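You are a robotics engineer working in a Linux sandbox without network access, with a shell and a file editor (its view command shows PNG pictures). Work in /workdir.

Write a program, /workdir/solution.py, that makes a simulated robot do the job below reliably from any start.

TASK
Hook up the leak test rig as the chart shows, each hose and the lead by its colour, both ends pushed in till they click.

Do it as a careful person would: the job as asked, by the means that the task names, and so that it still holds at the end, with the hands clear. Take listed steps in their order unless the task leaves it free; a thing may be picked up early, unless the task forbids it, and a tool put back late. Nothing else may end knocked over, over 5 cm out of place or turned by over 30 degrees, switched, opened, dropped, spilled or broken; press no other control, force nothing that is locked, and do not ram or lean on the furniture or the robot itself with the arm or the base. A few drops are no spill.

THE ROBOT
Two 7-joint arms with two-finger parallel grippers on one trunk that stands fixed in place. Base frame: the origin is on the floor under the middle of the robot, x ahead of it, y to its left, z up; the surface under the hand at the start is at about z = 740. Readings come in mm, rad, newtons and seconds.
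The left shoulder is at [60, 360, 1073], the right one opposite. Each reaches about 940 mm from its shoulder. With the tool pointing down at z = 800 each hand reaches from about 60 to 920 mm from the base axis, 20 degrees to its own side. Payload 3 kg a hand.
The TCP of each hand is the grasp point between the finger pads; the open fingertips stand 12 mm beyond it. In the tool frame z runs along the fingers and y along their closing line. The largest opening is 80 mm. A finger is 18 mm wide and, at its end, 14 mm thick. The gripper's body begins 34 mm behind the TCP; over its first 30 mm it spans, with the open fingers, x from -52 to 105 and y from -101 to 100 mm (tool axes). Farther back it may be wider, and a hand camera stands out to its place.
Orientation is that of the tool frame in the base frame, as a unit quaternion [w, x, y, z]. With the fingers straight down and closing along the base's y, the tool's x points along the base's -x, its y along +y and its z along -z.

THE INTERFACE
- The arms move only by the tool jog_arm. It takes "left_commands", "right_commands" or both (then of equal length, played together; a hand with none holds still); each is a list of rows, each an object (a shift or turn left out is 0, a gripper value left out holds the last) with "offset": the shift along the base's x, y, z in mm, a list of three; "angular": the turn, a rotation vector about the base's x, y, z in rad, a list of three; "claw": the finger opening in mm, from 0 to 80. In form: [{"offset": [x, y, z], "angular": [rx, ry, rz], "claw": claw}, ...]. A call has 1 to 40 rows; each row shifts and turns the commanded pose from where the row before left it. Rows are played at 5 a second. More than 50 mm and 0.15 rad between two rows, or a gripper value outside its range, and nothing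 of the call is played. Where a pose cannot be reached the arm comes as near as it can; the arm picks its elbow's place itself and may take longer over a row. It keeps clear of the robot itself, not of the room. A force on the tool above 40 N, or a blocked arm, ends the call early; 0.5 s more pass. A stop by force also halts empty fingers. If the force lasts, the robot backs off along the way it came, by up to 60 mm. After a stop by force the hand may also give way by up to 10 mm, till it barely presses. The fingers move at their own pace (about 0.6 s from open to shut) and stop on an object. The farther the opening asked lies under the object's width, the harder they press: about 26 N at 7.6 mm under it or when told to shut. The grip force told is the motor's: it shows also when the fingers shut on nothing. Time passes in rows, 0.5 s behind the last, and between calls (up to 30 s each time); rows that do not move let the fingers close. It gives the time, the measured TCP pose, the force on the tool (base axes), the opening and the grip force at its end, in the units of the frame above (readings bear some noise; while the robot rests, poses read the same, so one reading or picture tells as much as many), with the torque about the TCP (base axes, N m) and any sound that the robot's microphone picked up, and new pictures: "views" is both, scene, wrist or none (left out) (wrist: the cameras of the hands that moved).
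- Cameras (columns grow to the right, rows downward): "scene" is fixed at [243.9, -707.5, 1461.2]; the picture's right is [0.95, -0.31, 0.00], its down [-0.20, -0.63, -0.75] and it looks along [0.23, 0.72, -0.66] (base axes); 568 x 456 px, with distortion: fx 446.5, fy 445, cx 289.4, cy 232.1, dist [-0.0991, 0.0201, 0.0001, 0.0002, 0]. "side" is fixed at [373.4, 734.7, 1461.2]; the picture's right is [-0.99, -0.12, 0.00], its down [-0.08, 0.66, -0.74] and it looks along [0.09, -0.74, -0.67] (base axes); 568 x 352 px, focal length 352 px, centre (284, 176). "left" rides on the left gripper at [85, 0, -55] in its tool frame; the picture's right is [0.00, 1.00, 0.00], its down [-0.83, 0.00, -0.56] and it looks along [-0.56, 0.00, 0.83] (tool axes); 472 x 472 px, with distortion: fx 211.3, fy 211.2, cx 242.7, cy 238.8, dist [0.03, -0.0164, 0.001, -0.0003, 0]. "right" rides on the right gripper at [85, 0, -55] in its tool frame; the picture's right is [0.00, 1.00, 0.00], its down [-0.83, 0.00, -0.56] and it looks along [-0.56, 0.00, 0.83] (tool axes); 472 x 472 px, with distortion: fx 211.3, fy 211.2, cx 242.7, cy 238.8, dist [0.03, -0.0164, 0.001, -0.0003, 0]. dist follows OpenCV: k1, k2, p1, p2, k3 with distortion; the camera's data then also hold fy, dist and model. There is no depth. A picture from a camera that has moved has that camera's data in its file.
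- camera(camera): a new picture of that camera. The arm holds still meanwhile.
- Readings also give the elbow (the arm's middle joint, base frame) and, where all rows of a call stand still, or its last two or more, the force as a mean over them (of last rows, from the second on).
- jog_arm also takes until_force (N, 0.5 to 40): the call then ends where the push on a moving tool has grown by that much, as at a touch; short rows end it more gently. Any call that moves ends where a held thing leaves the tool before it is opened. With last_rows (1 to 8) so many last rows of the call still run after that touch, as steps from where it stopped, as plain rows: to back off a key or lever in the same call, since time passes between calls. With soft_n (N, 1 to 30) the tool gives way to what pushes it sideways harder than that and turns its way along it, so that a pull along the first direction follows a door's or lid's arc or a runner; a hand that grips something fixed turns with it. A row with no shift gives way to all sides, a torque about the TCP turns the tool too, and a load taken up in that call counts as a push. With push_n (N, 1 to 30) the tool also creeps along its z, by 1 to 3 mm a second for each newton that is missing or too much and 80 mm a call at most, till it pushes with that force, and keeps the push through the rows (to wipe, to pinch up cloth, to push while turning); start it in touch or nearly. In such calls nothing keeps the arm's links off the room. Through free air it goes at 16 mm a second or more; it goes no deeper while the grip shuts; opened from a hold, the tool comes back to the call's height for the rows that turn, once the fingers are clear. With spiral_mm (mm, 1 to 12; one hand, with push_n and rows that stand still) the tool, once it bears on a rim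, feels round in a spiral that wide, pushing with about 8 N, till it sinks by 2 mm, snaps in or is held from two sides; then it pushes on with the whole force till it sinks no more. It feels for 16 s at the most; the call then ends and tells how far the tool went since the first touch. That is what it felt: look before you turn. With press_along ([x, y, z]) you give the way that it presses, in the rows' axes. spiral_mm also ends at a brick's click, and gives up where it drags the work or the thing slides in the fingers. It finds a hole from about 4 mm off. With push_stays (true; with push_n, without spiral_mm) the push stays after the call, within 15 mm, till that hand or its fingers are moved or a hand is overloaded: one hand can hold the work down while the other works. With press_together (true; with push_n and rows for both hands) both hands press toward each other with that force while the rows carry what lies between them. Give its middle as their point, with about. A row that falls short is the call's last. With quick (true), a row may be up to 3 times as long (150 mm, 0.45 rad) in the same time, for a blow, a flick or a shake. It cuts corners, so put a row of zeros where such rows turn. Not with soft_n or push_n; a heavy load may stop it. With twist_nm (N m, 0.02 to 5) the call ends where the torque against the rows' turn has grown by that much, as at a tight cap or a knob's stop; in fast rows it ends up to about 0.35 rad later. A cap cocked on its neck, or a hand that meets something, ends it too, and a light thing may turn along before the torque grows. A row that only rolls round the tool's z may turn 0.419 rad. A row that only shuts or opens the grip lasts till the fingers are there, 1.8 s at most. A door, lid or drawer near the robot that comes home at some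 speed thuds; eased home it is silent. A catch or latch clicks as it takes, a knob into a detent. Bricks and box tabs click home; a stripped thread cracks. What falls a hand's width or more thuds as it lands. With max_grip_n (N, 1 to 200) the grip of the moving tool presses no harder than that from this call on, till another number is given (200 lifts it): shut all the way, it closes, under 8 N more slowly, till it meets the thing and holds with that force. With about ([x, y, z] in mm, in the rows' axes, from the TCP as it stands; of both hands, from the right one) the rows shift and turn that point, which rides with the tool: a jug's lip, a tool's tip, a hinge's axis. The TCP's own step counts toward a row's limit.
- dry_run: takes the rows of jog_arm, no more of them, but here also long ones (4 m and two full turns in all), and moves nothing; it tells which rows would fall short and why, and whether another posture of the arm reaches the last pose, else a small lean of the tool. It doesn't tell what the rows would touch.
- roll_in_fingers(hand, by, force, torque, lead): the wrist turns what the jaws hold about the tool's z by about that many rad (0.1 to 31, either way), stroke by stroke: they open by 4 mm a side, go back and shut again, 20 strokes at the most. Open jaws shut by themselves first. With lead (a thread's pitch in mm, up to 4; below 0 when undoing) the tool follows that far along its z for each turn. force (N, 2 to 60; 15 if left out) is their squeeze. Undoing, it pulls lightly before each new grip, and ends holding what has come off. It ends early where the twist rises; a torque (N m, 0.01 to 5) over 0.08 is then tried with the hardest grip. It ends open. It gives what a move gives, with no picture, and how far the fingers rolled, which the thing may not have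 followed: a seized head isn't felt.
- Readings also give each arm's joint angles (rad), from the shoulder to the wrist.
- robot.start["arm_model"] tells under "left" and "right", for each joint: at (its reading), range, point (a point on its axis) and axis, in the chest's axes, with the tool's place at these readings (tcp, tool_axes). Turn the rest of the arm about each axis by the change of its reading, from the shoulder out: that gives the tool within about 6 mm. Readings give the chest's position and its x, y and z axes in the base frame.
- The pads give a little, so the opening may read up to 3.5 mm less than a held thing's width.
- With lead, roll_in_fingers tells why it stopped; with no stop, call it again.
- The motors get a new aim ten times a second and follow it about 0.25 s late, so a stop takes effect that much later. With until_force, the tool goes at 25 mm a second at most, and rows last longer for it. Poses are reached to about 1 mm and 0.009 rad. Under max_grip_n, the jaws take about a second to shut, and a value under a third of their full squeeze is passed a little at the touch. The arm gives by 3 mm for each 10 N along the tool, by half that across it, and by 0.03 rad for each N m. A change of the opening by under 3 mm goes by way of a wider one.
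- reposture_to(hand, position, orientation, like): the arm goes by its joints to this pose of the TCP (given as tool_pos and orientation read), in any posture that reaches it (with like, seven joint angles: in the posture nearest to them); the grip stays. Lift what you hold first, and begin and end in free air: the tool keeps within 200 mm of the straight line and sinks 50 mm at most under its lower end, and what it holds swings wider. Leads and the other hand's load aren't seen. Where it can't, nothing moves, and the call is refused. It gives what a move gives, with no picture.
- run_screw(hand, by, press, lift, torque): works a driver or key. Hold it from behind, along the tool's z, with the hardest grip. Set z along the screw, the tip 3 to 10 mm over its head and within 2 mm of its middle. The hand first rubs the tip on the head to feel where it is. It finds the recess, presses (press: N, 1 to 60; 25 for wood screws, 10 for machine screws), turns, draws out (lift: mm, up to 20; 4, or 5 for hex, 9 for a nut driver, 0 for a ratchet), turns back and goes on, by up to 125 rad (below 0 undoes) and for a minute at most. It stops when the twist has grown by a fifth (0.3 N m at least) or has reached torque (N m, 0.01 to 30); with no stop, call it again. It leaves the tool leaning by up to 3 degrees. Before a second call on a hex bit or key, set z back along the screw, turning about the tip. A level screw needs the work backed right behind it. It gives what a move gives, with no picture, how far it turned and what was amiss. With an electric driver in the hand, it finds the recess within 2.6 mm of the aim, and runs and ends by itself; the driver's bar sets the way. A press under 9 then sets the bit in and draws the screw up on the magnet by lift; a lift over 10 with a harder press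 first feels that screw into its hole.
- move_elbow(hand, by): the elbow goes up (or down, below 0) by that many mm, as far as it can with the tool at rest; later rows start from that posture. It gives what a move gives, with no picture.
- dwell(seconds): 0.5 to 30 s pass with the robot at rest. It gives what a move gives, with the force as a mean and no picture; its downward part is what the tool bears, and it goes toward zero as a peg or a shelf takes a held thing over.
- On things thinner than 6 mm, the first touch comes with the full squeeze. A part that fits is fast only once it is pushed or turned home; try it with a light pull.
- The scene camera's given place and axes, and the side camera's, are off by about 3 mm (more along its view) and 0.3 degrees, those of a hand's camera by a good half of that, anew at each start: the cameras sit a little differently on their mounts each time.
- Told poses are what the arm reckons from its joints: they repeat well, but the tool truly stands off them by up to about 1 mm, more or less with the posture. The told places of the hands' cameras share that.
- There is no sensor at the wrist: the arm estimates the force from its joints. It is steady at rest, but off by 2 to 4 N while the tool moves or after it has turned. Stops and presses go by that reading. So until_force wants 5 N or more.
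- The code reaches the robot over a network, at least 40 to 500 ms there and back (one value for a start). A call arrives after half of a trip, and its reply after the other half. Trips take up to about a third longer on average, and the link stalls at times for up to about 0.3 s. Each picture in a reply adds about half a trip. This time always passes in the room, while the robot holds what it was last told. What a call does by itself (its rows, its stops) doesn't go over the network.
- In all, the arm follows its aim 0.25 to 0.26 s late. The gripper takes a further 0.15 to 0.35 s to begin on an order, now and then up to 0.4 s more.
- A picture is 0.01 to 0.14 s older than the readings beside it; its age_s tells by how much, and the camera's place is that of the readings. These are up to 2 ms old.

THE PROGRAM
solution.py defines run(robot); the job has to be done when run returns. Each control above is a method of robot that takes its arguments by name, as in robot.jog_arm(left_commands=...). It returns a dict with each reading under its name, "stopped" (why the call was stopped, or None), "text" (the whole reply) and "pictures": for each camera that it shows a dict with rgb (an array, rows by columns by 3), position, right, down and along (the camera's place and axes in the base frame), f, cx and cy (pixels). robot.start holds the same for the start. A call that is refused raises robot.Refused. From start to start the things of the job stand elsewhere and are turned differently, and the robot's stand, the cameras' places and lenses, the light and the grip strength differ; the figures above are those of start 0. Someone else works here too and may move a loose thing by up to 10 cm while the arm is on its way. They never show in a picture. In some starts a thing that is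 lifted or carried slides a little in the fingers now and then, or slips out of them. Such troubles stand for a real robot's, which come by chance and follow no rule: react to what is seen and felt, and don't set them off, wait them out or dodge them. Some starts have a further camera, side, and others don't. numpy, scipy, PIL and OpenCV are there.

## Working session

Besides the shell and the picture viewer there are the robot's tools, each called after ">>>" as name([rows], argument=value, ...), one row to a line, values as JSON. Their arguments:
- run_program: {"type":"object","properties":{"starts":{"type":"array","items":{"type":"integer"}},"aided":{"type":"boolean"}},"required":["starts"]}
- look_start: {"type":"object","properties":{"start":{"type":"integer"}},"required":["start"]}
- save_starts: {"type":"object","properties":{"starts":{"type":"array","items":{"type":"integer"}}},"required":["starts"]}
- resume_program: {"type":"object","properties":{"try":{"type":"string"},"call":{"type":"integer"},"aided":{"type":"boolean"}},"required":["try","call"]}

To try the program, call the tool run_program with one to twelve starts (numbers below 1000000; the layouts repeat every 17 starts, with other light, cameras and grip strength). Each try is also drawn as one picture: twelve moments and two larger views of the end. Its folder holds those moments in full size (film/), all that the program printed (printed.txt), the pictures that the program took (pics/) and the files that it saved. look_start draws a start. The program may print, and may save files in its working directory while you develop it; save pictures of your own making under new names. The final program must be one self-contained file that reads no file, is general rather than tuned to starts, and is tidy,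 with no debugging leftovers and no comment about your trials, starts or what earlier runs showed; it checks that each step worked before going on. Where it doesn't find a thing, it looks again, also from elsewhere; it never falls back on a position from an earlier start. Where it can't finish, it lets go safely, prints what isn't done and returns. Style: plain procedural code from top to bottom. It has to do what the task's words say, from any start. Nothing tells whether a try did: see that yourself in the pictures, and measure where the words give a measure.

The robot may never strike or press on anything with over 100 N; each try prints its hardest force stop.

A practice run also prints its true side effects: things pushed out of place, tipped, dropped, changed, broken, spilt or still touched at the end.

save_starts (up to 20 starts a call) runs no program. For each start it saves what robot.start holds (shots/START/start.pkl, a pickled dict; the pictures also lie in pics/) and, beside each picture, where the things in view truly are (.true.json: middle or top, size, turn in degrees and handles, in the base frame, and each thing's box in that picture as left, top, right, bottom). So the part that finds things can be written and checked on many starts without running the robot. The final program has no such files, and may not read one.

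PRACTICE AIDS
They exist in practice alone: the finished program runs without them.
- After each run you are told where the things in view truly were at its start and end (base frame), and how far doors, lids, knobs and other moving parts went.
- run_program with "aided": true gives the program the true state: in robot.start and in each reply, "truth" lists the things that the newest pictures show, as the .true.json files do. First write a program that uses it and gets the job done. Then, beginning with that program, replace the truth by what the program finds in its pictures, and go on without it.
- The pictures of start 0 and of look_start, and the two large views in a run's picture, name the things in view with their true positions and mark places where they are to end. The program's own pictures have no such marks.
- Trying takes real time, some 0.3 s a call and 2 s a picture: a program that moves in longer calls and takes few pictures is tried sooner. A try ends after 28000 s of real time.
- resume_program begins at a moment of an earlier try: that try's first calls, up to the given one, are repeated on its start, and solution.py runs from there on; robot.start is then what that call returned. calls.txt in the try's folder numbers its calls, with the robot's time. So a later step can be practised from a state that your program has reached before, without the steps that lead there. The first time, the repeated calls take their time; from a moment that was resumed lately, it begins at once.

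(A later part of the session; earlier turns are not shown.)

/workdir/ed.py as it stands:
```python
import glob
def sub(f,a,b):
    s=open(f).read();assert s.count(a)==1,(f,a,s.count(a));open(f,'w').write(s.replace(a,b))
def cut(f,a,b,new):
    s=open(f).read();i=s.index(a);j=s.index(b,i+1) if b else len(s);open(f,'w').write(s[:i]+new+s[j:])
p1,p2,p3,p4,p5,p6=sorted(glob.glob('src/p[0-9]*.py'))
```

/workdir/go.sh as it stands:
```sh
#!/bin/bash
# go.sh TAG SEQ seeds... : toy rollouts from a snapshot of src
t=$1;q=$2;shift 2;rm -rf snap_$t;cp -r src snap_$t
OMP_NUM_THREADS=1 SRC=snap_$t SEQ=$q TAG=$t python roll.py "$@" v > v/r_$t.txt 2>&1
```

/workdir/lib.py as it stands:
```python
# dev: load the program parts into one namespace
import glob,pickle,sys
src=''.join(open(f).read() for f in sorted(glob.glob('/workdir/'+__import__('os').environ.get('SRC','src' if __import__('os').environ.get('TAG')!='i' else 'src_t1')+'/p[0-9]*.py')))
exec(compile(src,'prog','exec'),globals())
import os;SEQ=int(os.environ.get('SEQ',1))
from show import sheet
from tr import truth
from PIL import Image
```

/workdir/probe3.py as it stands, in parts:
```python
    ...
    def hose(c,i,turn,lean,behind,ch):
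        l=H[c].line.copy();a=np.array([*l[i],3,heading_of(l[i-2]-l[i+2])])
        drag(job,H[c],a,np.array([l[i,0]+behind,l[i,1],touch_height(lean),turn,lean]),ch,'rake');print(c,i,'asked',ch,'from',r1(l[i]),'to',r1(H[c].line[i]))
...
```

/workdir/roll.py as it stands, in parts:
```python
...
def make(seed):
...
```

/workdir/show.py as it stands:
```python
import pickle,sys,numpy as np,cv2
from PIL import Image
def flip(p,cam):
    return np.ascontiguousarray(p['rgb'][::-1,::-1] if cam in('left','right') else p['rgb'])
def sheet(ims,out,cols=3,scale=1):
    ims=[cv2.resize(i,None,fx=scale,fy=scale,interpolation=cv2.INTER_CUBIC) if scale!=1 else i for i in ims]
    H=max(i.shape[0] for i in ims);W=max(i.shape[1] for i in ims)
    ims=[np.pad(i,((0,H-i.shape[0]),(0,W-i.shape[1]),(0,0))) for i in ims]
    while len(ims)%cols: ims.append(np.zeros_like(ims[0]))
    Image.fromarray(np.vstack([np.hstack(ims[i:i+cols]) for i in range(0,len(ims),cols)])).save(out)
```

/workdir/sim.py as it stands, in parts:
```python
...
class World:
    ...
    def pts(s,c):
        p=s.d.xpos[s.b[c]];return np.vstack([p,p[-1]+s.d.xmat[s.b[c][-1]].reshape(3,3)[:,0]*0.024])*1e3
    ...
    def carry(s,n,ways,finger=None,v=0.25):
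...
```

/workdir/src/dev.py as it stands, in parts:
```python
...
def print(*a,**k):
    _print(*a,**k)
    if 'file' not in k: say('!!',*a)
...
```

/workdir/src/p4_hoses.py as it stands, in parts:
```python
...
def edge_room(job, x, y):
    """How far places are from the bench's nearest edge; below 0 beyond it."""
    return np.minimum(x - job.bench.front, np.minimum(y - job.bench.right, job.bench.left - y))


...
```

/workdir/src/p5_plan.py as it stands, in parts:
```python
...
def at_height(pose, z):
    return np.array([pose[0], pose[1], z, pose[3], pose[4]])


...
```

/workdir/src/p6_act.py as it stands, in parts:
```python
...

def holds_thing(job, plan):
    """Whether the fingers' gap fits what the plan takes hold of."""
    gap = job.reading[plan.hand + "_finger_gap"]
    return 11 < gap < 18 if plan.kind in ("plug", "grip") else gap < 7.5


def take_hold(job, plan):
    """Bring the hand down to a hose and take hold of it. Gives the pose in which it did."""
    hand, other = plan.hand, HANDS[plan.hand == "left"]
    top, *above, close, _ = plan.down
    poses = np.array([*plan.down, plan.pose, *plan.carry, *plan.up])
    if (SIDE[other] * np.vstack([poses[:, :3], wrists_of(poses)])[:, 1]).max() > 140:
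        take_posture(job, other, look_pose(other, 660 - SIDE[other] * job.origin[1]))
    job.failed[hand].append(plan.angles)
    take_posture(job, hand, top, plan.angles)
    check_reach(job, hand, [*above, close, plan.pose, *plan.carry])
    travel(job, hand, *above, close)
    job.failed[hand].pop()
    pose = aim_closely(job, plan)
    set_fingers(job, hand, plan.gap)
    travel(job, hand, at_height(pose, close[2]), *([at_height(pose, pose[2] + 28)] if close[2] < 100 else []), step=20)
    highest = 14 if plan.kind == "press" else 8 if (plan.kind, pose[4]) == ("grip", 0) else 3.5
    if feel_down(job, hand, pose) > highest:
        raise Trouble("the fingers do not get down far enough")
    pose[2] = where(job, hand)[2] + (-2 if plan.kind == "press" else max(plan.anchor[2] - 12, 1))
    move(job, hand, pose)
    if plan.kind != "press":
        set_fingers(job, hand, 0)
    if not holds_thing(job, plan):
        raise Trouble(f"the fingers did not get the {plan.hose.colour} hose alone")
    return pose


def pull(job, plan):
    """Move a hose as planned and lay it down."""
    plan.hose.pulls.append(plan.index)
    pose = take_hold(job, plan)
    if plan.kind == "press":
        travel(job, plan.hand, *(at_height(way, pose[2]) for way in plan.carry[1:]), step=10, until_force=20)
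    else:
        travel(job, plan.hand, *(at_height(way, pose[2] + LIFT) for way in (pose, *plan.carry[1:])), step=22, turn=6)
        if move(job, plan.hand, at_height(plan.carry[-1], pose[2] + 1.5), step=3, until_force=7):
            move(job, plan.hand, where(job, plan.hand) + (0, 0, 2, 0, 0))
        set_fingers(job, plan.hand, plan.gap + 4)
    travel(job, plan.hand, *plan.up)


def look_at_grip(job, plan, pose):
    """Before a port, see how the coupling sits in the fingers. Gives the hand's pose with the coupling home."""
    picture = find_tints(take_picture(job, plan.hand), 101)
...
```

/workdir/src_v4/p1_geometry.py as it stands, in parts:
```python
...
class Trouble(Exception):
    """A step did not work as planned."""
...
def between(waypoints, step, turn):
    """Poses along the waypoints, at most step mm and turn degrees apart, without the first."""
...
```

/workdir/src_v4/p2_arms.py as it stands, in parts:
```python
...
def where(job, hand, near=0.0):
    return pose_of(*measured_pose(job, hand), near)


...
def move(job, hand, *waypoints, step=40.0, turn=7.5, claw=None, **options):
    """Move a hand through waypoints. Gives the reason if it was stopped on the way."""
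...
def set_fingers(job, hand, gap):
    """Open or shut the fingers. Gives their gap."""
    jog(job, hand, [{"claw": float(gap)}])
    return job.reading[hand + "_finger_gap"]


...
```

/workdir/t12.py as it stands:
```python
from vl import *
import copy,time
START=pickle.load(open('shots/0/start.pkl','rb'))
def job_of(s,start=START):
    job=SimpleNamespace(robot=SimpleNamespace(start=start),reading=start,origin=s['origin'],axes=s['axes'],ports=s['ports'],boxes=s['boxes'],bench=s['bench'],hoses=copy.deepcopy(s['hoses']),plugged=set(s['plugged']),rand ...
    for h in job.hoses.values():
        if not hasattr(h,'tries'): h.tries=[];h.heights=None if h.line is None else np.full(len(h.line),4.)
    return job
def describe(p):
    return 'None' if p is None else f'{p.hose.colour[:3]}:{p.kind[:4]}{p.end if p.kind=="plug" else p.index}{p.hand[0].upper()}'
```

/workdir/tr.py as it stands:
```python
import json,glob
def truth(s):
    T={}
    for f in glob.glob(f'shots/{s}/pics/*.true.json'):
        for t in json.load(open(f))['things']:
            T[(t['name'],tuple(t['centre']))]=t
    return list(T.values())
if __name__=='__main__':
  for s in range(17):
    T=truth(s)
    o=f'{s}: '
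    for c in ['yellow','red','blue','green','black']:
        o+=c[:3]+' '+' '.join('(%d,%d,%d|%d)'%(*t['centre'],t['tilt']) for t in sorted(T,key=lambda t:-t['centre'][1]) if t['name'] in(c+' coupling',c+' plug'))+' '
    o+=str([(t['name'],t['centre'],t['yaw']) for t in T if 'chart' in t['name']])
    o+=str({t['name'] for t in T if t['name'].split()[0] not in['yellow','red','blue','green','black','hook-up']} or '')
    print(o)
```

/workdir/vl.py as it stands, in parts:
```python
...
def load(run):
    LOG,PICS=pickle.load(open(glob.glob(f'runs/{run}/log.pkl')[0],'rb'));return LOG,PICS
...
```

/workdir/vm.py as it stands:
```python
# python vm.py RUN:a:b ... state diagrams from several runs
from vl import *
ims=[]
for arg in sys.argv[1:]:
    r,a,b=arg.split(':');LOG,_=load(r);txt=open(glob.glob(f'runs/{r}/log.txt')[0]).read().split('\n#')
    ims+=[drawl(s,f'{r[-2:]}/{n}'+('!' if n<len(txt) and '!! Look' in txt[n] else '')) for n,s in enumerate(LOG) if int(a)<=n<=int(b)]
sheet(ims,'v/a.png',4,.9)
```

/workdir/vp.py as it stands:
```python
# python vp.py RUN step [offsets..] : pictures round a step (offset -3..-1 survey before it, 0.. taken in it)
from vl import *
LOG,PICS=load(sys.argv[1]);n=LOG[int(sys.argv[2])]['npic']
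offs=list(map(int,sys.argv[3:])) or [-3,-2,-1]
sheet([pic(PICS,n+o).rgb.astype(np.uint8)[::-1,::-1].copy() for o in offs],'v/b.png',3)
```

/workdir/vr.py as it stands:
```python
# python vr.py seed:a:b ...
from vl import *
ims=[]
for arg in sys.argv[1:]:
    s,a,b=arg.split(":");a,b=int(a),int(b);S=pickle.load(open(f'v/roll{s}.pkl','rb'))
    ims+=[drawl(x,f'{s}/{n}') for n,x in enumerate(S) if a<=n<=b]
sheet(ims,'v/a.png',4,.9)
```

```bash
cd /workdir; cat > solution.py <<'E'
import numpy as np
def run(robot):
    def show(tag,r): print(tag,np.round(r['right_tool_pos'],1).tolist(),np.round(r['right_force'],1).tolist(),np.round(r['right_wrist_torque'],2).tolist(),(r.get('stopped') or '')[:60],round(r['t'],1))
    show('start',robot.start)
    show('-2z',robot.jog_arm(right_commands=[{'offset':[0,0,-2]}]))
    for k in range(3): show('2mm',robot.jog_arm(right_commands=[{'offset':[2,0,0]}],until_force=10))
    for k in range(2): show('-2x5',robot.jog_arm(right_commands=[{'offset':[-2,0,0]}]*5,until_force=10))
    for k in range(2): show('+2x5',robot.jog_arm(right_commands=[{'offset':[2,0,0]}]*5,until_force=10))
    for k in range(2): show('-8x2',robot.jog_arm(right_commands=[{'offset':[-8,0,0]}]*2,until_force=15))
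    for k in range(2): show('+8x2',robot.jog_arm(right_commands=[{'offset':[8,0,0]}]*2,until_force=20))
    for k in range(1): show('-8x3 free',robot.jog_arm(right_commands=[{'offset':[-8,0,0]}]*3))
    for k in range(2): show('+8x2 free',robot.jog_arm(right_commands=[{'offset':[8,0,0]}]*2))
    for k in range(1): show('-8x4 push',robot.jog_arm(right_commands=[{'offset':[-8,0,0]}]*4,push_n=6,press_along=[0,0,-1]))
    for k in range(2): show('+8x3 push',robot.jog_arm(right_commands=[{'offset':[8,0,0]}]*3,push_n=6,press_along=[0,0,-1]))
E
```

```text
(no output)
```

>>> resume_program(try="023_start101", call=305, aided=true)

```text
start 101: the program ran to its end; ended at 627 s after 18 calls; force stops 0; side effects: lk green is still touched; picture: runs/025_start101/film.png
truly, at the start (base frame, mm): yellow hose middle [332.0, 52.0, 744.0]; yellow coupling middle [341.0, 297.0, 747.0], turned -69.0 degrees; yellow coupling middle [324.0, -193.0, 747.0], turned -136.0 degrees; red hose middle [384.0, 43.0, 744.0]; red coupling middle [389.0, 288.0, 747.0], turned -75.0 degrees; red coupling middle [379.0, -202.0, 747.0], turned -95.0 degrees; blue hose middle [422.0, 222.0, 744.0]; blue coupling middle [447.0, 466.0, 747.0], turned -141.0 degrees; blue coupling middle [411.0, -22.0, 747.0], turned -49.0 degrees; green hose middle [516.0, -37.0, 745.0]; green coupling middle [549.0, 205.0, 748.0], turned 83.0 degrees; green coupling middle [504.0, -282.0, 747.0], turned -26.0 degrees; black lead middle [516.0, 103.0, 743.0]; black plug middle [499.0, 343.0, 747.0], turned -173.0 degrees; black plug middle [522.0, -136.0, 747.0], turned -117.0 degrees; hook-up chart middle [842.0, 63.0, 920.0], turned -98.0 degrees
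truly, at the end (base frame, mm): yellow hose middle [353.0, 340.0, 744.0]; yellow coupling middle [388.0, 581.0, 747.0], turned -110.0 degrees; yellow coupling middle [336.0, 95.0, 747.0], turned -129.0 degrees; red hose middle [349.0, -174.0, 744.0]; red coupling middle [307.0, -415.0, 747.0], turned -106.0 degrees; blue hose middle [423.0, 181.0, 766.0]; blue coupling middle [549.0, 235.0, 790.0], turned 103.0 degrees; blue coupling middle [549.0, 126.0, 790.0], turned 152.0 degrees; green hose middle [401.0, -170.0, 755.0]; green coupling middle [380.0, -396.0, 754.0], turned -95.0 degrees; black lead middle [422.0, -121.0, 765.0]
start [380.1, -354.4, 757.8] [-0.8, 0.6, 4.3] [-0.08, -0.09, 0.02] stopped in row 3 (right hand): the force on the tool changed 605.0
-2z [380.4, -354.5, 756.9] [0.6, -1.1, 8.1] [0.01, 0.15, 0.1]  605.8
2mm [381.2, -354.6, 757.0] [-1.6, 0.7, 5.0] [-0.05, -0.34, -0.07] stopped in row 1 (right hand): the force on the tool changed 607.0
2mm [382.2, -354.1, 757.0] [1.0, -2.0, 4.4] [0.08, 0.16, -0.01] stopped in row 1 (right hand): the force on the tool changed 608.3
2mm [383.9, -354.3, 757.1] [-2.0, 2.0, 6.1] [-0.21, -0.16, -0.04] stopped in row 1 (right hand): the force on the tool changed 609.4
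-2x5 [375.5, -354.8, 757.1] [4.5, 0.7, 3.8] [-0.01, 0.27, 0.04]  611.0
-2x5 [365.0, -354.6, 756.8] [2.6, -1.6, 7.4] [0.22, 0.03, -0.02]  612.6
+2x5 [365.8, -354.4, 757.3] [-1.6, 0.0, 4.0] [-0.16, -0.19, 0.1] stopped in row 3 (right hand): the force on the tool changed 613.8
+2x5 [366.6, -354.4, 757.0] [0.4, 0.2, 5.8] [-0.09, 0.11, -0.03] stopped in row 2 (right hand): the force on the tool changed 614.8
-8x2 [351.5, -354.6, 757.0] [3.6, -0.6, 6.3] [0.15, 0.02, -0.02]  616.1
-8x2 [336.0, -354.6, 757.1] [-0.4, 2.3, 5.0] [-0.34, -0.23, -0.08]  617.3
+8x2 [343.5, -354.2, 757.0] [-0.2, -0.9, 9.0] [0.12, 0.01, 0.0] stopped in row 2 (right hand): the force on the tool changed 618.6
+8x2 [347.7, -354.8, 756.9] [-0.6, 0.0, 4.5] [-0.14, -0.1, 0.03] stopped in row 2 (right hand): the force on the tool changed 619.8
-8x3 free [325.6, -354.8, 756.8] [4.0, -0.4, 5.1] [-0.19, 0.01, 0.0]  621.0
+8x2 free [339.9, -353.8, 757.4] [0.6, 0.0, 3.6] [-0.1, 0.02, -0.02]  622.0
+8x2 free [355.9, -354.8, 756.4] [-6.7, 2.6, 28.4] [-0.14, 0.37, 0.1]  622.9
-8x4 push [324.7, -354.6, 757.0] [2.8, 1.9, 3.2] [-0.12, 0.15, 0.15]  624.3
+8x3 push [347.6, -354.7, 757.8] [1.0, 0.0, 3.7] [-0.25, 0.06, -0.05]  625.5
+8x3 push [372.2, -354.8, 757.0] [-1.3, -1.1, 2.0] [-0.28, 0.03, -0.02]  626.7
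```

```bash
cd /workdir; cat > mkprobe.py <<'E'
# python mkprobe.py RUN step push_n : probe of a press-drag with push_n; prints the calls round it
from lib import *
run,step,n=sys.argv[1],int(sys.argv[2]),float(sys.argv[3])
LOG,_=pickle.load(open(f'runs/{run}/log.pkl','rb'));s=LOG[step];p=s['plan']
P=between(p.carry,7,5);R=np.diff(np.vstack([p.carry[0],P])[:,:3],axis=0)@s['axes'].T
open('solution.py','w').write(f'''import numpy as np
def run(robot):
    def show(tag,r): print(tag,np.round(r['{p.hand}_tool_pos'],1).tolist(),np.round(r['{p.hand}_force'],1).tolist(),(r.get('stopped') or '')[:80],round(r['t'],1))
    show('start',robot.start)
    R={R.round(2).tolist()}
    for k in range(0,len(R),10):
        r=robot.jog_arm({p.hand}_commands=[dict(offset=o) for o in R[k:k+10]],push_n={n},press_along=[0,0,-1]);show(k,r)
        if r['stopped']: break
    robot.camera(camera='{p.hand}')
''')
print(p.hose.colour,'ask',R.sum(0).round(),'line ends',(p.hose.line[[0,-1]]+s['origin'][:2]).round().tolist())
print([l.strip() for l in open(f'runs/{run}/calls.txt') if s['t']<float(l.split()[1])<LOG[step+1]['t']][:16])
E
python mkprobe.py 023_start103 5 6; python mkprobe.py 023_start106 4 6;python mkprobe.py 023_start103 4 6; python vm.py 023_start103:4:7; python vp.py 023_start103 4 0
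```

```text
black ask [ -66. -463.    0.] line ends [[607.0, 285.0], [652.0, -197.0]]
['118 246.1 s camera', '119 254.8 s reposture_to', '120 254.8 s dry_run', '121 256.0 s jog_arm', '122 256.1 s camera', '123 257.5 s jog_arm', '124 258.3 s jog_arm', '125 266.9 s jog_arm', '126 273.2 s jog_arm', '127 274.0 s jog_arm', '128 290.4 s jog_arm', '129 291.9 s jog_arm', '130 292.7 s jog_arm', '131 293.9 s jog_arm', '132 296.9 s jog_arm', '133 301.2 s reposture_to']
blue ask [-87. 348.   0.] line ends [[461.0, -179.0], [410.0, 300.0]]
['117 258.4 s camera', '118 268.7 s reposture_to', '119 271.3 s reposture_to', '120 271.6 s dry_run', '121 272.8 s jog_arm', '122 273.1 s camera', '123 275.0 s jog_arm', '124 276.0 s jog_arm', '125 284.9 s jog_arm', '126 290.7 s jog_arm', '127 291.9 s jog_arm', '128 292.9 s jog_arm', '129 294.0 s jog_arm', '130 295.0 s jog_arm', '131 296.4 s jog_arm', '132 299.4 s jog_arm']
black ask [-88. -63.   0.] line ends [[606.0, 286.0], [652.0, -197.0]]
['100 206.1 s camera', '101 206.2 s camera', '102 213.2 s reposture_to', '103 213.2 s dry_run', '104 215.2 s jog_arm', '105 215.2 s camera', '106 217.1 s jog_arm', '107 217.9 s jog_arm', '108 226.6 s jog_arm', '109 232.6 s jog_arm', '110 233.3 s jog_arm', '111 239.3 s jog_arm', '112 241.4 s jog_arm', '113 242.6 s reposture_to', '114 243.9 s jog_arm', '115 244.0 s camera']
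```

View /workdir/v/a.png

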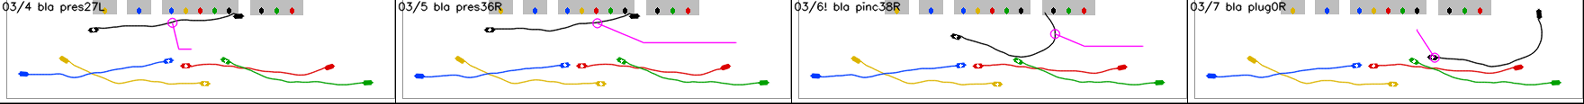

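```bash
cd /workdir; python mkprobe.py 023_start103 4 6 >/dev/null
```

```text
(no output)
```

>>> resume_program(try="023_start103", call=109, aided=true)

```text
start 103: the program ran to its end; ended at 237 s after 3 calls; force stops 1, the hardest at 40 N; side effects: none; picture: runs/026_start103/film.png
truly, at the start (base frame, mm): yellow hose middle [435.0, 113.0, 744.0]; yellow coupling middle [445.0, 358.0, 747.0], turned -69.0 degrees; yellow coupling middle [425.0, -131.0, 747.0], turned -137.0 degrees; red hose middle [539.0, -203.0, 744.0]; red coupling middle [481.0, 34.0, 747.0], turned -150.0 degrees; red coupling middle [603.0, -438.0, 747.0], turned -141.0 degrees; blue hose middle [572.0, -96.0, 744.0]; blue coupling middle [544.0, 148.0, 747.0], turned -139.0 degrees; blue coupling middle [599.0, -339.0, 747.0], turned -34.0 degrees; green hose middle [525.0, -267.0, 745.0]; green coupling middle [545.0, -23.0, 747.0], turned 43.0 degrees; green coupling middle [537.0, -510.0, 747.0], turned -53.0 degrees; black lead middle [630.0, 46.0, 743.0]; black plug middle [608.0, 287.0, 747.0], turned -101.0 degrees; black plug middle [651.0, -196.0, 747.0], turned -80.0 degrees; hook-up chart middle [916.0, -188.0, 920.0], turned -101.0 degrees
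truly, at the end (base frame, mm): yellow hose middle [442.0, 155.0, 744.0]; yellow coupling middle [509.0, 386.0, 747.0], turned -138.0 degrees; yellow coupling middle [426.0, -88.0, 747.0], turned -141.0 degrees; red hose middle [474.0, -263.0, 744.0]; red coupling middle [486.0, -19.0, 747.0], turned -48.0 degrees; red coupling middle [483.0, -503.0, 747.0], turned -134.0 degrees; blue hose middle [467.0, 276.0, 745.0]; blue coupling middle [460.0, 520.0, 747.0], turned -113.0 degrees; blue coupling middle [498.0, 34.0, 747.0], turned -50.0 degrees; green hose middle [443.0, -386.0, 744.0]; green coupling middle [504.0, -151.0, 748.0], turned 65.0 degrees; green coupling middle [430.0, -629.0, 747.0], turned -21.0 degrees; black lead middle [623.0, 44.0, 743.0]; black plug middle [608.0, 286.0, 747.0], turned -108.0 degrees; black plug middle [651.0, -197.0, 747.0], turned -80.0 degrees; hook-up chart middle [916.0, -188.0, 920.0], turned -101.0 degrees
start [630.9, 21.7, 758.1] [-1.5, -0.8, 1.6] stopped in row 27 (left hand): the force on the tool changed by as much as was a 232.6
0 [566.7, 6.7, 755.2] [6.5, -0.1, 7.7]  235.2
10 [546.3, -0.5, 755.2] [-1.3, -0.5, -0.6] stopped in row 6 (left hand): the force on the tool passed its limit at 40 N (th 236.8
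```

```bash
cd /workdir; python mkprobe.py 023_start106 4 6 >/dev/null
```

```text
(no output)
```

>>> resume_program(try="023_start106", call=127, aided=true)

```text
start 106: the program ran to its end; ended at 308 s after 7 calls; force stops 0; side effects: lk blue is still touched; picture: runs/027_start106/film.png
truly, at the start (base frame, mm): yellow hose middle [265.0, 170.0, 744.0]; yellow coupling middle [258.0, 415.0, 747.0], turned -65.0 degrees; yellow coupling middle [272.0, -75.0, 747.0], turned -133.0 degrees; red hose middle [337.0, 69.0, 744.0]; red coupling middle [313.0, 313.0, 747.0], turned -65.0 degrees; red coupling middle [361.0, -174.0, 747.0], turned -103.0 degrees; blue hose middle [434.0, 61.0, 744.0]; blue coupling middle [409.0, 305.0, 747.0], turned -102.0 degrees; blue coupling middle [462.0, -183.0, 747.0], turned -43.0 degrees; green hose middle [409.0, -69.0, 744.0]; green coupling middle [402.0, 176.0, 747.0], turned -76.0 degrees; green coupling middle [415.0, -314.0, 747.0], turned -67.0 degrees; black lead middle [479.0, 221.0, 743.0]; black plug middle [493.0, 463.0, 747.0], turned -107.0 degrees; black plug middle [499.0, -18.0, 747.0], turned -57.0 degrees; hook-up chart middle [756.0, 66.0, 920.0], turned -96.0 degrees
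truly, at the end (base frame, mm): yellow hose middle [295.0, 415.0, 744.0]; yellow coupling middle [281.0, 659.0, 747.0], turned -76.0 degrees; yellow coupling middle [290.0, 170.0, 747.0], turned -133.0 degrees; red hose middle [332.0, -197.0, 744.0]; red coupling middle [319.0, 45.0, 747.0], turned -38.0 degrees; red coupling middle [420.0, -417.0, 747.0], turned -7.0 degrees; blue hose middle [353.0, 405.0, 743.0]; blue coupling middle [305.0, 644.0, 748.0], turned -67.0 degrees; blue coupling middle [382.0, 161.0, 747.0], turned -80.0 degrees; green hose middle [300.0, -220.0, 745.0]; green coupling middle [385.0, -1.0, 747.0], turned 45.0 degrees; green coupling middle [332.0, -448.0, 747.0], turned 19.0 degrees; black lead middle [479.0, 221.0, 743.0]; black plug middle [493.0, 463.0, 747.0], turned -107.0 degrees; black plug middle [499.0, -18.0, 747.0], turned -57.0 degrees
start [422.1, 212.5, 757.4] [0.6, -1.3, -0.1] stopped in row 2 (left hand): the force on the tool changed by as much as was as 291.9
0 [380.4, 266.2, 756.6] [3.0, -3.4, 7.0]  294.7
10 [337.4, 322.2, 756.7] [0.3, -3.2, 5.9]  297.5
20 [333.5, 389.2, 757.3] [0.8, -2.2, 2.1]  300.3
30 [333.7, 456.9, 757.1] [1.6, -2.3, 3.2]  303.2
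40 [333.2, 524.8, 757.3] [0.4, -2.0, 3.6]  306.0
50 [332.9, 558.5, 757.1] [0.6, -1.1, 0.8]  307.8
```

```bash
cd /workdir; cat runs/01[1-9]_*/printed.txt runs/02[0-3]_*/printed.txt | grep -i "Looking again\|Stopped" | sed 's/row [0-9]*/row N/; s/left \|right /H /g; s/yellow\|red\|blue\|green\|black/C/' | cut -c1-170 | sort | uniq -c | sort -rn; for b in 015 018 022 023; do echo $b $(grep -c "not where it was" runs/${b}_*/log.txt | sed 's/.*start//; s/.log.txt//'); done; grep -h "home \[" runs/02[23]_*/log.txt | awk '{gsub(/[\[,]/,"");print int($2)}' | sort -n | uniq -c; grep -h "thud" runs/0*/log.txt | head
```

```text
     34 Looking again: the C hose is not where it was seen
     33 Looking again: it found no way there; nothing moved
     14 Looking again: the H hand did not get where it should (it fell short)
     13 Looking again: the H hand did not get where it should (stopped in row N (H hand): the force on the tool changed by as much as was asked; the commanded pose now lies on th
      7 Looking again: the fingers do not get down to the bench
      6 Looking again: H hand would fall short: row N (row 3: joint 4 at its end (1 is at the shoulder); short by 54.0 mm and 0.0 rad; another posture of the arm reaches the last
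      5 Looking again: the H hand did not get where it should (stopped in row N (H hand): the force on the tool passed its limit at 40 N (the readings are from after the stop); t
      5 Looking again: the H hand did not get where it should (out of reach)
      4 Looking again: the fingers did not get the C hose alone
      4 Looking again: limit
      3 Stopped: limit
      2 Looking again: the fingers do not get down far enough
      2 Looking again: H hand would fall short: row N, 4, 5, 6 (row 3: joint 4 at its end (1 is at the shoulder); short by 56.0 mm and 0.0 rad; another posture of the arm reaches
      2     stopped = jog(job, hand, rows[begin:begin + 40], **options)
      1 went [10.9, -0.0, 0.3, -0.0, 0.1] [-0.4, -0.2, -0.8] stopped in row N (H hand): the force on the tool passed its limit at 40 N (the readings are from after the stop); the
      1 went [0.6, -3.1, 1.6, 0.1, -0.1] [-0.3, -0.6, 0.1] stopped in row N (H hand): the force on the tool passed its limit at 40 N (the readings are from after the stop); the c
      1 went [-0.1, 4.2, 0.0, -0.0, 0.0] [0.9, -1.0, 0.5] stopped in row N (H hand): the force on the tool passed its limit at 40 N (the readings are from after the stop); the co
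      1 Stopped: the H arm did not take its posture (stopped (H hand): the force on the tool passed its limit at 53 N (the readings are from after the stop); the commanded pose i
      1 Stopped: the H arm did not take its posture (stopped (H hand): the force on the tool passed its limit at 48 N (the readings are from after the stop); the commanded pose i
      1 Stopped: row N steps farther than a row can; nothing moved
      1 Looking again: there is no room for the hand
      1 Looking again: the H arm did not take its posture (stopped (H hand): the force on the tool passed its limit at 40 N (the readings are from after the stop); the commanded 
      1 Looking again: the C coupling did not click home
      1 Looking again: H hand would fall short: row N, 4, 5, 6 (row 3: joint 4 at its end (1 is at the shoulder); short by 55.0 mm and 0.0 rad; another posture of the arm reaches
      1 Looking again: H hand would fall short: row N, 4 (row 3: the arm would meet the robot's body; short by 28.0 mm and 0.0 rad; another posture of the arm reaches the last po
      1 <run_path>.Trouble: the H arm did not take its posture (stopped (H hand): the force on the tool passed its limit at 40 N (the readings are from after the stop); the comma
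      1     raise Trouble(f"the {hand} arm did not take its posture ({job.reading['stopped']})")
015 51:0 52:0 53:6 54:0 55:0 56:0 57:1 58:0 59:0 60:0 61:1 62:0
018 63:0 64:0 65:2 66:0 67:0 68:0 70:0 71:0 73:0 74:1 76:23 78:0
022 81:0 82:0 85:0 86:0 87:0 89:0 90:0 91:0 92:0 93:0 94:0 96:0
023 100:0 101:0 102:0 103:0 104:0 105:0 106:0 107:0 108:0 110:0 112:0 114:0
      2 -24
      2 -23
     28 -22
     84 -21
    100 -20
     21 -19
      4 -18
```

```bash
cd /workdir; cat > t39.py <<'E'
import re,glob,sys,collections,numpy as np,pickle
G=collections.defaultdict(list);H=[]
for f in sorted(glob.glob('runs/02[23]_*/log.txt')+glob.glob('runs/018_*/log.txt')+sum([glob.glob(f'runs/{b}_*/log.txt') for b in sys.argv[1:]],[])):
    for blk in open(f).read().split('\n#')[1:]:
        m=re.match(r'(\d+) t=\d+ (\w+) ([a-z]+)',blk)
        if not m: continue
        g=re.findall(r'gap (\S+)',blk)
        if g: G[m[3],m[2]=='black'].append(float(g[0]))
        fits=re.findall(r'fit \w+ 10 (\[.*?\]) (\S+)',blk)
        if m[3]=='plug' and len(fits)>1:
            v=eval(fits[1][0]);H.append((f[5:17],m[1],m[2],v,float(fits[1][1]),len(re.findall('spiral_mm',blk))))
for k,v in G.items(): print(k,len(v),np.sort(v)[[0,1,2,len(v)//2,-3,-2,-1]])
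A=np.array([[*h[3],h[4]] for h in H]);print(len(A),A.mean(0).round(1),A.std(0).round(1))
for h in H:
    if abs(h[3][0])>3.5 or abs(h[3][3])>5 or h[4]<.66 or h[5]: print(h)
E
python t39.py
```

```text
('pinch', False) 83 [0.  0.  3.2 4.  4.3 4.3 4.4]
('grip', False) 223 [13.8 13.8 13.9 14.2 15.7 16.2 16.3]
('press', False) 54 [0. 0. 0. 0. 0. 0. 0.]
('grip', True) 46 [13.9 14.  14.  14.3 14.4 14.5 14.5]
('press', True) 63 [0. 0. 0. 0. 0. 0. 0.]
('pinch', True) 26 [2.1 2.3 2.3 2.9 3.2 3.2 3.2]
('plug', True) 71 [14.  14.  14.1 14.3 14.5 14.6 14.6]
('plug', False) 279 [13.9 13.9 13.9 14.3 15.6 16.2 16.2]
350 [-0.1 -0.6  0.   0.2  0.8] [1.  1.5 0.  1.4 0.1]
('018_start78/', '8', 'green', [0.6, 2.2, -0.0, -0.5], 0.73, 1)
('022_start82/', '10', 'black', [-1.4, -1.8, -0.0, 0.3], 0.85, 3)
('022_start82/', '20', 'yellow', [3.8, -2.5, 0.0, -0.7], 0.85, 0)
('022_start85/', '13', 'blue', [-0.8, 2.1, 0.0, -1.0], 0.82, 1)
('022_start85/', '22', 'yellow', [-0.2, 1.8, -0.0, -2.6], 0.79, 1)
('022_start85/', '24', 'red', [-0.7, 0.3, -0.0, 0.9], 0.88, 1)
('022_start89/', '18', 'yellow', [1.5, 0.3, -0.0, 0.7], 0.79, 1)
('022_start90/', '26', 'yellow', [1.0, -2.6, -0.0, 0.4], 0.85, 1)
('022_start91/', '15', 'red', [0.1, -2.9, 0.0, 1.5], 0.85, 1)
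('022_start93/', '17', 'yellow', [1.6, -2.4, 0.0, 0.1], 0.87, 1)
('023_start100', '17', 'green', [-2.2, 0.4, 0.0, -1.2], 0.81, 1)
('023_start104', '17', 'blue', [0.4, -1.5, -0.0, -0.2], 0.87, 1)
('023_start104', '23', 'red', [-0.6, -0.1, -0.0, -0.9], 0.87, 1)
('023_start105', '21', 'blue', [0.0, -0.9, -0.0, 0.5], 0.8, 1)
('023_start105', '29', 'red', [-0.9, -1.4, -0.0, -0.6], 0.87, 1)
('023_start110', '17', 'yellow', [0.8, -0.1, 0.0, -0.9], 0.83, 1)
('023_start114', '10', 'black', [-0.4, -3.0, -0.0, -0.0], 0.95, 1)
('023_start114', '13', 'green', [0.6, -1.7, 0.0, 2.7], 0.78, 1)
```

```bash
cd /workdir; sed -n '/^#9 /,/^#13 /p' runs/022_start82/log.txt | cut -c1-170; python vp.py 022_start82 10 -3 0 1; python vm.py 022_start82:8:15
```

```text
#9 t=479 black grip0 right [-99, -97, 15, 51, 35] -> [-117, -68, 47, 41, 35] cpu=66 merit=0.07
  fit black 10 [2.3, -1.1, 0.0, -1.2] 1.19
  aim [2.3, -1.1, 0.0, -1.2, 0.0]
  touch 0.8 [-1.4, -0.2, -0.3]
  gap 14.4
#10 t=531 black plug0 right [-123, -63, 15, 60, 35] -> [-52, -102, 58, 0, 35] cpu=69 merit=0.02
  fit black 10 [1.1, -1.9, 0.0, -4.7] 1.25
  aim [1.1, -1.9, 0.0, -4.7, 0.0]
  touch 0.8 [0.0, 1.0, 0.0]
  gap 14.4
  fit black 10 [-1.4, -1.8, -0.0, 0.3] 0.85
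  home [-19.6, -101.9, 59.3, 0.0, 35.0] from [-52.0, -101.9, 59.3, 0.0, 35.0]
  jog {'until_force': 16} at [-27.7, -101.3, 59.5, 0.2, 34.7] F [1.3, 0.9, -0.3] None stopped in row 11 (r
  jog {'push_n': 16, 'spiral_mm': 6} at [-24.1, -101.6, 61.1, 0.7, 32.9] F [-6.3, 8.8, -7.7] None 
  jog {'push_n': 14} at [-23.4, -101.9, 63.0, 0.5, 28.6] F [-15.4, 10.1, -6.1] None 
  jog {'push_n': 14} at [-24.1, -101.9, 61.6, 0.6, 32.8] F [-14.0, 7.2, -4.2] None 
  jog {'push_n': 14} at [-24.5, -102.0, 60.1, 0.7, 37.0] F [-15.1, 8.5, -3.5] None 
  jog {'push_n': 14} at [-23.7, -102.0, 61.9, 0.6, 33.0] F [-14.0, 7.0, -3.2] None 
  jog {'until_force': 16} at [-31.5, -101.7, 56.3, 0.2, 34.8] F [-1.7, -1.2, 0.0] None stopped in row 9 (ri
  jog {'push_n': 16, 'spiral_mm': 6} at [-26.0, -101.1, 60.9, 0.2, 34.6] F [-1.7, -1.6, 0.4] None stopped in row 5 (ri
  jog {'push_n': 14} at [-25.1, -101.3, 62.9, 0.5, 30.1] F [-14.7, -3.2, 5.6] None 
  jog {'push_n': 14} at [-25.5, -101.0, 60.9, 0.3, 34.2] F [-15.2, -3.9, 3.1] None 
  jog {'push_n': 14} at [-25.5, -100.6, 58.7, 0.3, 38.5] F [-12.8, -3.7, 0.6] None 
  jog {'push_n': 14} at [-24.5, -101.0, 60.9, 0.2, 34.1] F [-13.2, -2.7, 1.8] None 
  jog {'until_force': 16} at [-25.8, -101.3, 61.1, 0.5, 35.2] F [0.5, 2.1, 0.2] None stopped in row 9 (ri
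  jog {'push_n': 16, 'spiral_mm': 6} at [-22.6, -100.9, 63.9, 0.3, 35.3] F [-6.4, 0.7, 1.6] None 
  jog {'push_n': 14} at [-21.4, -100.3, 65.3, 0.4, 30.8] F [-13.9, -0.5, 2.6] None 
  jog {'push_n': 14} at [-22.6, -100.4, 63.7, 0.3, 34.9] F [-15.3, -0.6, 2.1] None 
  jog {'push_n': 14} at [-23.2, -100.3, 61.7, -0.2, 38.9] F [-14.7, 0.6, -0.4] None 
  jog {'push_n': 14} at [-22.3, -100.6, 63.6, 0.2, 34.9] F [-14.1, -0.2, -0.3] None 
!! Looking again: the black coupling did not click home
  touch 7.2 [-0.7, -0.5, -0.1]
#11 t=656 black press35 right [-151, -374, 12, 24, 0] -> [-128, -389, 12, 24, 0] cpu=76 merit=0.14
  fithose black [1.1, 0.5, -0.0, 1.7] 0.93
  aim [1.1, 0.5, 0.0, 0.0, 0.0]
  touch 4.9 [0.7, 1.2, 1.2]
  gap 0.0
  jog {'until_force': 20} at [-128.4, -388.2, 16.7, 24.3, -0.0] F [-4.5, 2.2, 7.6] None 
#12 t=695 black grip49 right [-79, -515, 12, -73, 0] -> [-80, -555, 44, -92, 0] cpu=82 merit=0.27
  fit black 10 [0.1, 1.6, 0.0, 0.2] 1.18
  aim [0.1, 1.6, 0.0, 0.2, 0.0]
  touch 0.0 [0.0, -0.3, 0.3]
  gap 14.4
#13 t=744 red grip0 left [-211, -14, 12, 87, 0] -> [-191, 1, 44, 53, 0] cpu=95 merit=0.34
```

View /workdir/v/b.png

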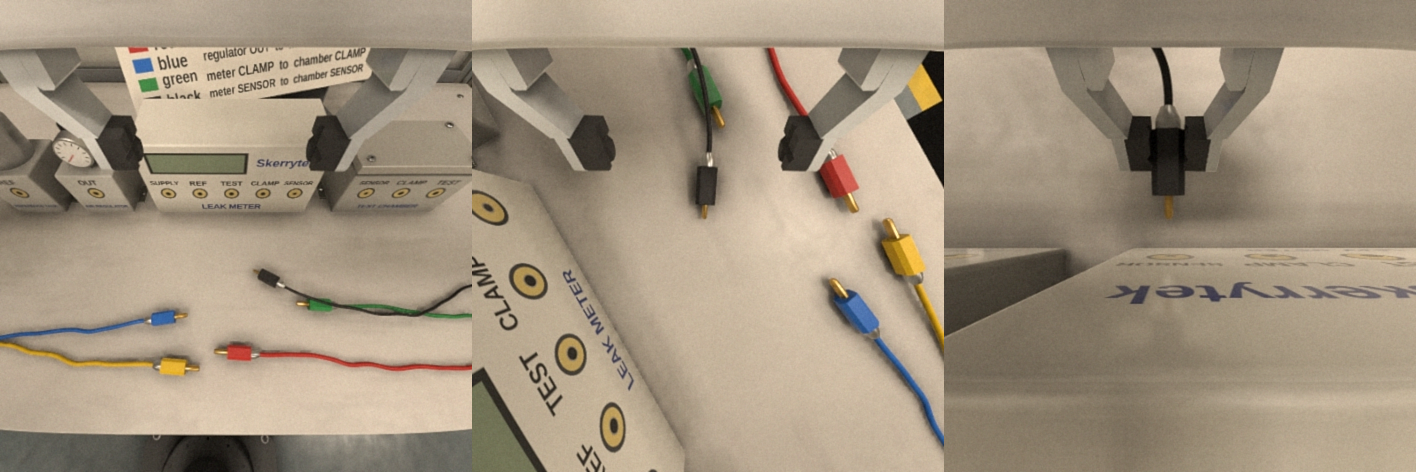

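```bash
cd /workdir; cat > t40.py <<'E'
from t12 import *
for f in sorted(sum([glob.glob(f'runs/{b}_*/log.pkl') for b in sys.argv[1:]],[])):
    LOG,_=pickle.load(open(f,'rb'));E=[]
    for n,s in enumerate(LOG):
        job=SimpleNamespace(bench=s['bench'])
        for h in s['hoses'].values():
            if h.line is not None:
                e=edge_room(job,*h.line.T);E.append((round(e[[0,-1]].min()),round(e.min()),n,h.colour))
    e0=min(x for x in E if x[2]==0);E1=[x for x in E if x[2]>0 and x[0]<min(y[0] for y in E if y[2]==0 and y[3]==x[3])-3]
    print(f[5:17],int(f[14:].split('/')[0])%17,'steps',len(LOG)-1,'start',e0[:2],'ends',min(E1) if E1 else None,'line',min(E,key=lambda x:x[1]), 'maxpulls',max(len(h.pulls) for h in LOG[-1]['hoses'].values()))
E
python t40.py 022 023; cut -c1-60 v/r_b.txt | tail -n +19
```

```text
022_start81/ 13 steps 27 start (37, 31) ends (31, 31, 11, 'green') line (37, 31, 0, 'yellow') maxpulls 5
022_start82/ 14 steps 24 start (47, 45) ends (45, 45, 11, 'green') line (114, 33, 11, 'black') maxpulls 8
022_start85/ 0 steps 26 start (33, 33) ends (43, 43, 18, 'green') line (33, 33, 0, 'yellow') maxpulls 5
022_start86/ 1 steps 18 start (47, 47) ends (44, 44, 13, 'green') line (55, 37, 2, 'green') maxpulls 3
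022_start87/ 2 steps 25 start (27, 27) ends (45, 45, 19, 'green') line (48, 13, 2, 'green') maxpulls 8
022_start89/ 4 steps 21 start (31, 29) ends (47, 47, 9, 'black') line (73, 13, 4, 'yellow') maxpulls 3
022_start90/ 5 steps 29 start (59, 59) ends (34, 34, 18, 'black') line (93, 17, 18, 'green') maxpulls 10
022_start91/ 6 steps 17 start (35, 35) ends (31, 31, 4, 'blue') line (31, 31, 4, 'blue') maxpulls 2
022_start92/ 7 steps 32 start (79, 79) ends (35, 35, 17, 'black') line (37, 17, 14, 'green') maxpulls 7
022_start93/ 8 steps 20 start (44, 44) ends (55, 55, 4, 'black') line (81, 41, 2, 'red') maxpulls 3
022_start94/ 9 steps 17 start (32, 32) ends (46, 21, 3, 'green') line (46, 21, 3, 'green') maxpulls 2
022_start96/ 11 steps 38 start (59, 59) ends (40, 40, 32, 'green') line (85, 31, 4, 'green') maxpulls 10
023_start100 15 steps 24 start (77, 77) ends (44, 44, 20, 'yellow') line (75, 41, 1, 'red') maxpulls 6
023_start101 16 steps 24 start (49, 47) ends (39, 39, 5, 'green') line (39, 39, 5, 'green') maxpulls 9
023_start102 0 steps 23 start (31, 31) ends (43, 43, 7, 'black') line (31, 31, 0, 'yellow') maxpulls 4
023_start103 1 steps 20 start (47, 47) ends (51, 45, 3, 'green') line (53, 3, 12, 'green') maxpulls 4
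023_start104 2 steps 24 start (25, 25) ends (46, 46, 19, 'green') line (25, 25, 0, 'yellow') maxpulls 7
023_start105 3 steps 30 start (32, 32) ends (48, 48, 17, 'green') line (32, 32, 0, 'yellow') maxpulls 6
023_start106 4 steps 21 start (31, 29) ends (41, 41, 10, 'black') line (31, 29, 0, 'yellow') maxpulls 4
023_start107 5 steps 21 start (55, 55) ends (41, 41, 1, 'yellow') line (41, 41, 1, 'yellow') maxpulls 4
023_start108 6 steps 19 start (34, 34) ends (32, 32, 4, 'blue') line (32, 32, 4, 'blue') maxpulls 3
023_start110 8 steps 20 start (44, 44) ends (32, 32, 13, 'blue') line (32, 32, 13, 'blue') maxpulls 3
023_start112 10 steps 24 start (62, 55) ends (35, 35, 7, 'black') line (55, 21, 10, 'red') maxpulls 4
023_start114 12 steps 20 start (49, 49) ends (49, 49, 3, 'blue') line (49, 49, 0, 'red') maxpulls 3
138: plugged 10 steps 24 cpu 82 edge 17 o=[509, -113]  gre.g
137: plugged 10 steps 41 cpu 150 edge 9 o=[559, -13]  yel.pi
139: plugged 10 steps 25 cpu 73 edge 33 o=[509, -13]  red.pi
140: plugged 10 steps 23 cpu 61 edge 42 o=[509, -113]  blu.g
141: plugged 8 steps 23 cpu 53 edge -999 o=[609, -113]  gre.
142: plugged 10 steps 26 cpu 75 edge 6 o=[559, -63]  gre.gri
143: plugged 10 steps 23 cpu 59 edge 28 o=[559, -63]  blu.gr
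144: plugged 10 steps 24 cpu 71 edge 21 o=[509, -113]  red.g
145: plugged 10 steps 24 cpu 73 edge 30 o=[609, -63]  blu.gr
146: plugged 10 steps 23 cpu 50 edge -1 o=[659, -113]  gre.g
147: plugged 10 steps 30 cpu 120 edge 32 o=[509, -113]  yel.
148: plugged 10 steps 35 cpu 122 edge 20 o=[609, 87]  bla.gr
150: plugged 8 steps 21 cpu 54 edge -999 o=[559, 37]  blu.gr
149: plugged 10 steps 43 cpu 186 edge -82 o=[709, 37]  gre.g
```

```bash
cd /workdir; python - <<'E'
from t12 import *
for s in (141,150,149):
    S=pickle.load(open(f'v/roll{s}b.pkl','rb'))
    for n,x in enumerate(S):
        job=SimpleNamespace(bench=x['bench'])
        bad=[h.colour for h in x['hoses'].values() if h.line is None or edge_room(job,*h.line.T).min()<-20]
        if bad: print(s,n,bad);break
E
```

```text
141 1 ['green']
150 1 ['blue']
149 2 ['yellow']
```

```bash
cd /workdir; python vr.py 141b:0:1 150b:0:1 149b:0:3; cat > t38.py <<'E'
from roll import *
import mujoco
for seed,c in ((141,'green'),(150,'blue')):
    S=pickle.load(open(f'v/roll{seed}b.pkl','rb'))
    job,w=make(seed)
    p=S[0]['plan'];step=mujoco.mj_step;T=[]
    def st(m,d,n):
        for k in range(0,n,3):
            step(m,d,min(3,n-k));T.append(w.pts(c))
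    mujoco.mj_step=st
    w.pull(p.hose.colour,p.anchor,p.carry,32);mujoco.mj_step=step
    T=np.array(T);v=np.linalg.norm(np.diff(T,axis=0),axis=2).max(1)/0.009/1000
    print(seed,describe(p),len(T),'speed m/s',v[::12].round(1).tolist(),'max at',v.argmax(),v.max().round(1))
E
OMP_NUM_THREADS=1 python t38.py
```

```text
141 gre:grip49R 234 speed m/s [0.1, 0.3, 0.3, 0.3, 0.3, 0.3, 0.3, 0.3, 0.8, 1.8, 2.5, 2.5, 1.7, 0.7, 0.4, 1.2, 1.7, 1.5, 1.6, 2.8] max at 231 3.1
150 blu:grip49L 180 speed m/s [0.1, 0.3, 0.3, 0.3, 0.3, 0.3, 0.3, 0.7, 1.6, 2.3, 2.1, 1.3, 0.9, 0.9, 1.5] max at 112 2.4
```

View /workdir/v/a.png

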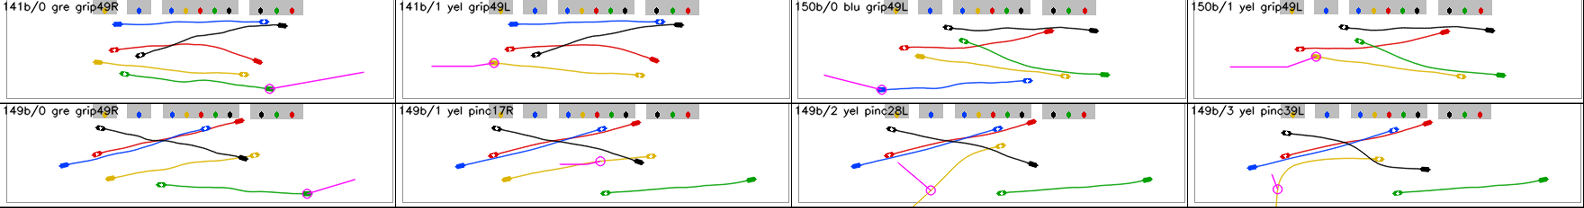

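```bash
cd /workdir; python - <<'E'
from ed import *
cut(p6,'def holds_thing','def take_hold','''def holds_thing(job, plan):
    """Whether the fingers' gap fits what the plan takes hold of."""
    gap = job.reading[plan.hand + "_finger_gap"]
    return 1 < gap < 7.5 if plan.kind == "pinch" else 11 < gap < 18


''')
sub(p6,'''    pose[2] = where(job, hand)[2] + (-2 if plan.kind == "press" else max(plan.anchor[2] - 12, 1))
    move(job, hand, pose)
    if plan.kind != "press":
        set_fingers(job, hand, 0)
    if not holds_thing(job, plan):
        raise Trouble(f"the fingers did not get the {plan.hose.colour} hose alone")
    return pose
''','''    if plan.kind == "press":
        depth = 2 if plan.carry[-1][0] < pose[0] else 0.5       # fingers that are pushed ahead dig in if they press hard
        pose = at_height(pose, where(job, hand)[2] - depth)
        move(job, hand, pose)
        return pose
    pose = at_height(pose, where(job, hand)[2] + max(plan.anchor[2] - 12, 1))
    move(job, hand, pose)
    set_fingers(job, hand, 0)
    if not holds_thing(job, plan):
        raise Trouble(f"the fingers did not get the {plan.hose.colour} hose alone")
    return pose
''')
E
awk 'length>120{print FILENAME":"FNR": "length}' src/p*.py; timeout 570 ./go.sh c 1 134 141 149 150 146 142; cut -c1-100 v/r_c.txt
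```

```text
src/p6_act.py:68: 121
141: plugged 10 steps 21 cpu 63 edge 18 o=[609, -113]  gre.grip49 yel.grip49 red.pinc41 red.grip49 r
134: plugged 10 steps 28 cpu 96 edge 29 o=[559, -13]  bla.grip49 red.grip49 gre.pres41 blu.pres36 gr
150: plugged 10 steps 20 cpu 59 edge 28 o=[559, 37]  blu.grip49 yel.grip49 gre.grip49 gre.pinc21 yel
149: plugged 10 steps 33 cpu 132 edge 29 o=[709, 37]  gre.grip49 yel.grip49 yel.grip49 yel.pinc8 yel
146: plugged 10 steps 27 cpu 70 edge 36 o=[659, -113]  gre.grip49 bla.pres32 bla.grip49 yel.grip49 y
142: plugged 10 steps 27 cpu 83 edge 27 o=[559, -63]  gre.grip49 blu.grip49 red.grip49 red.grip0 yel
```

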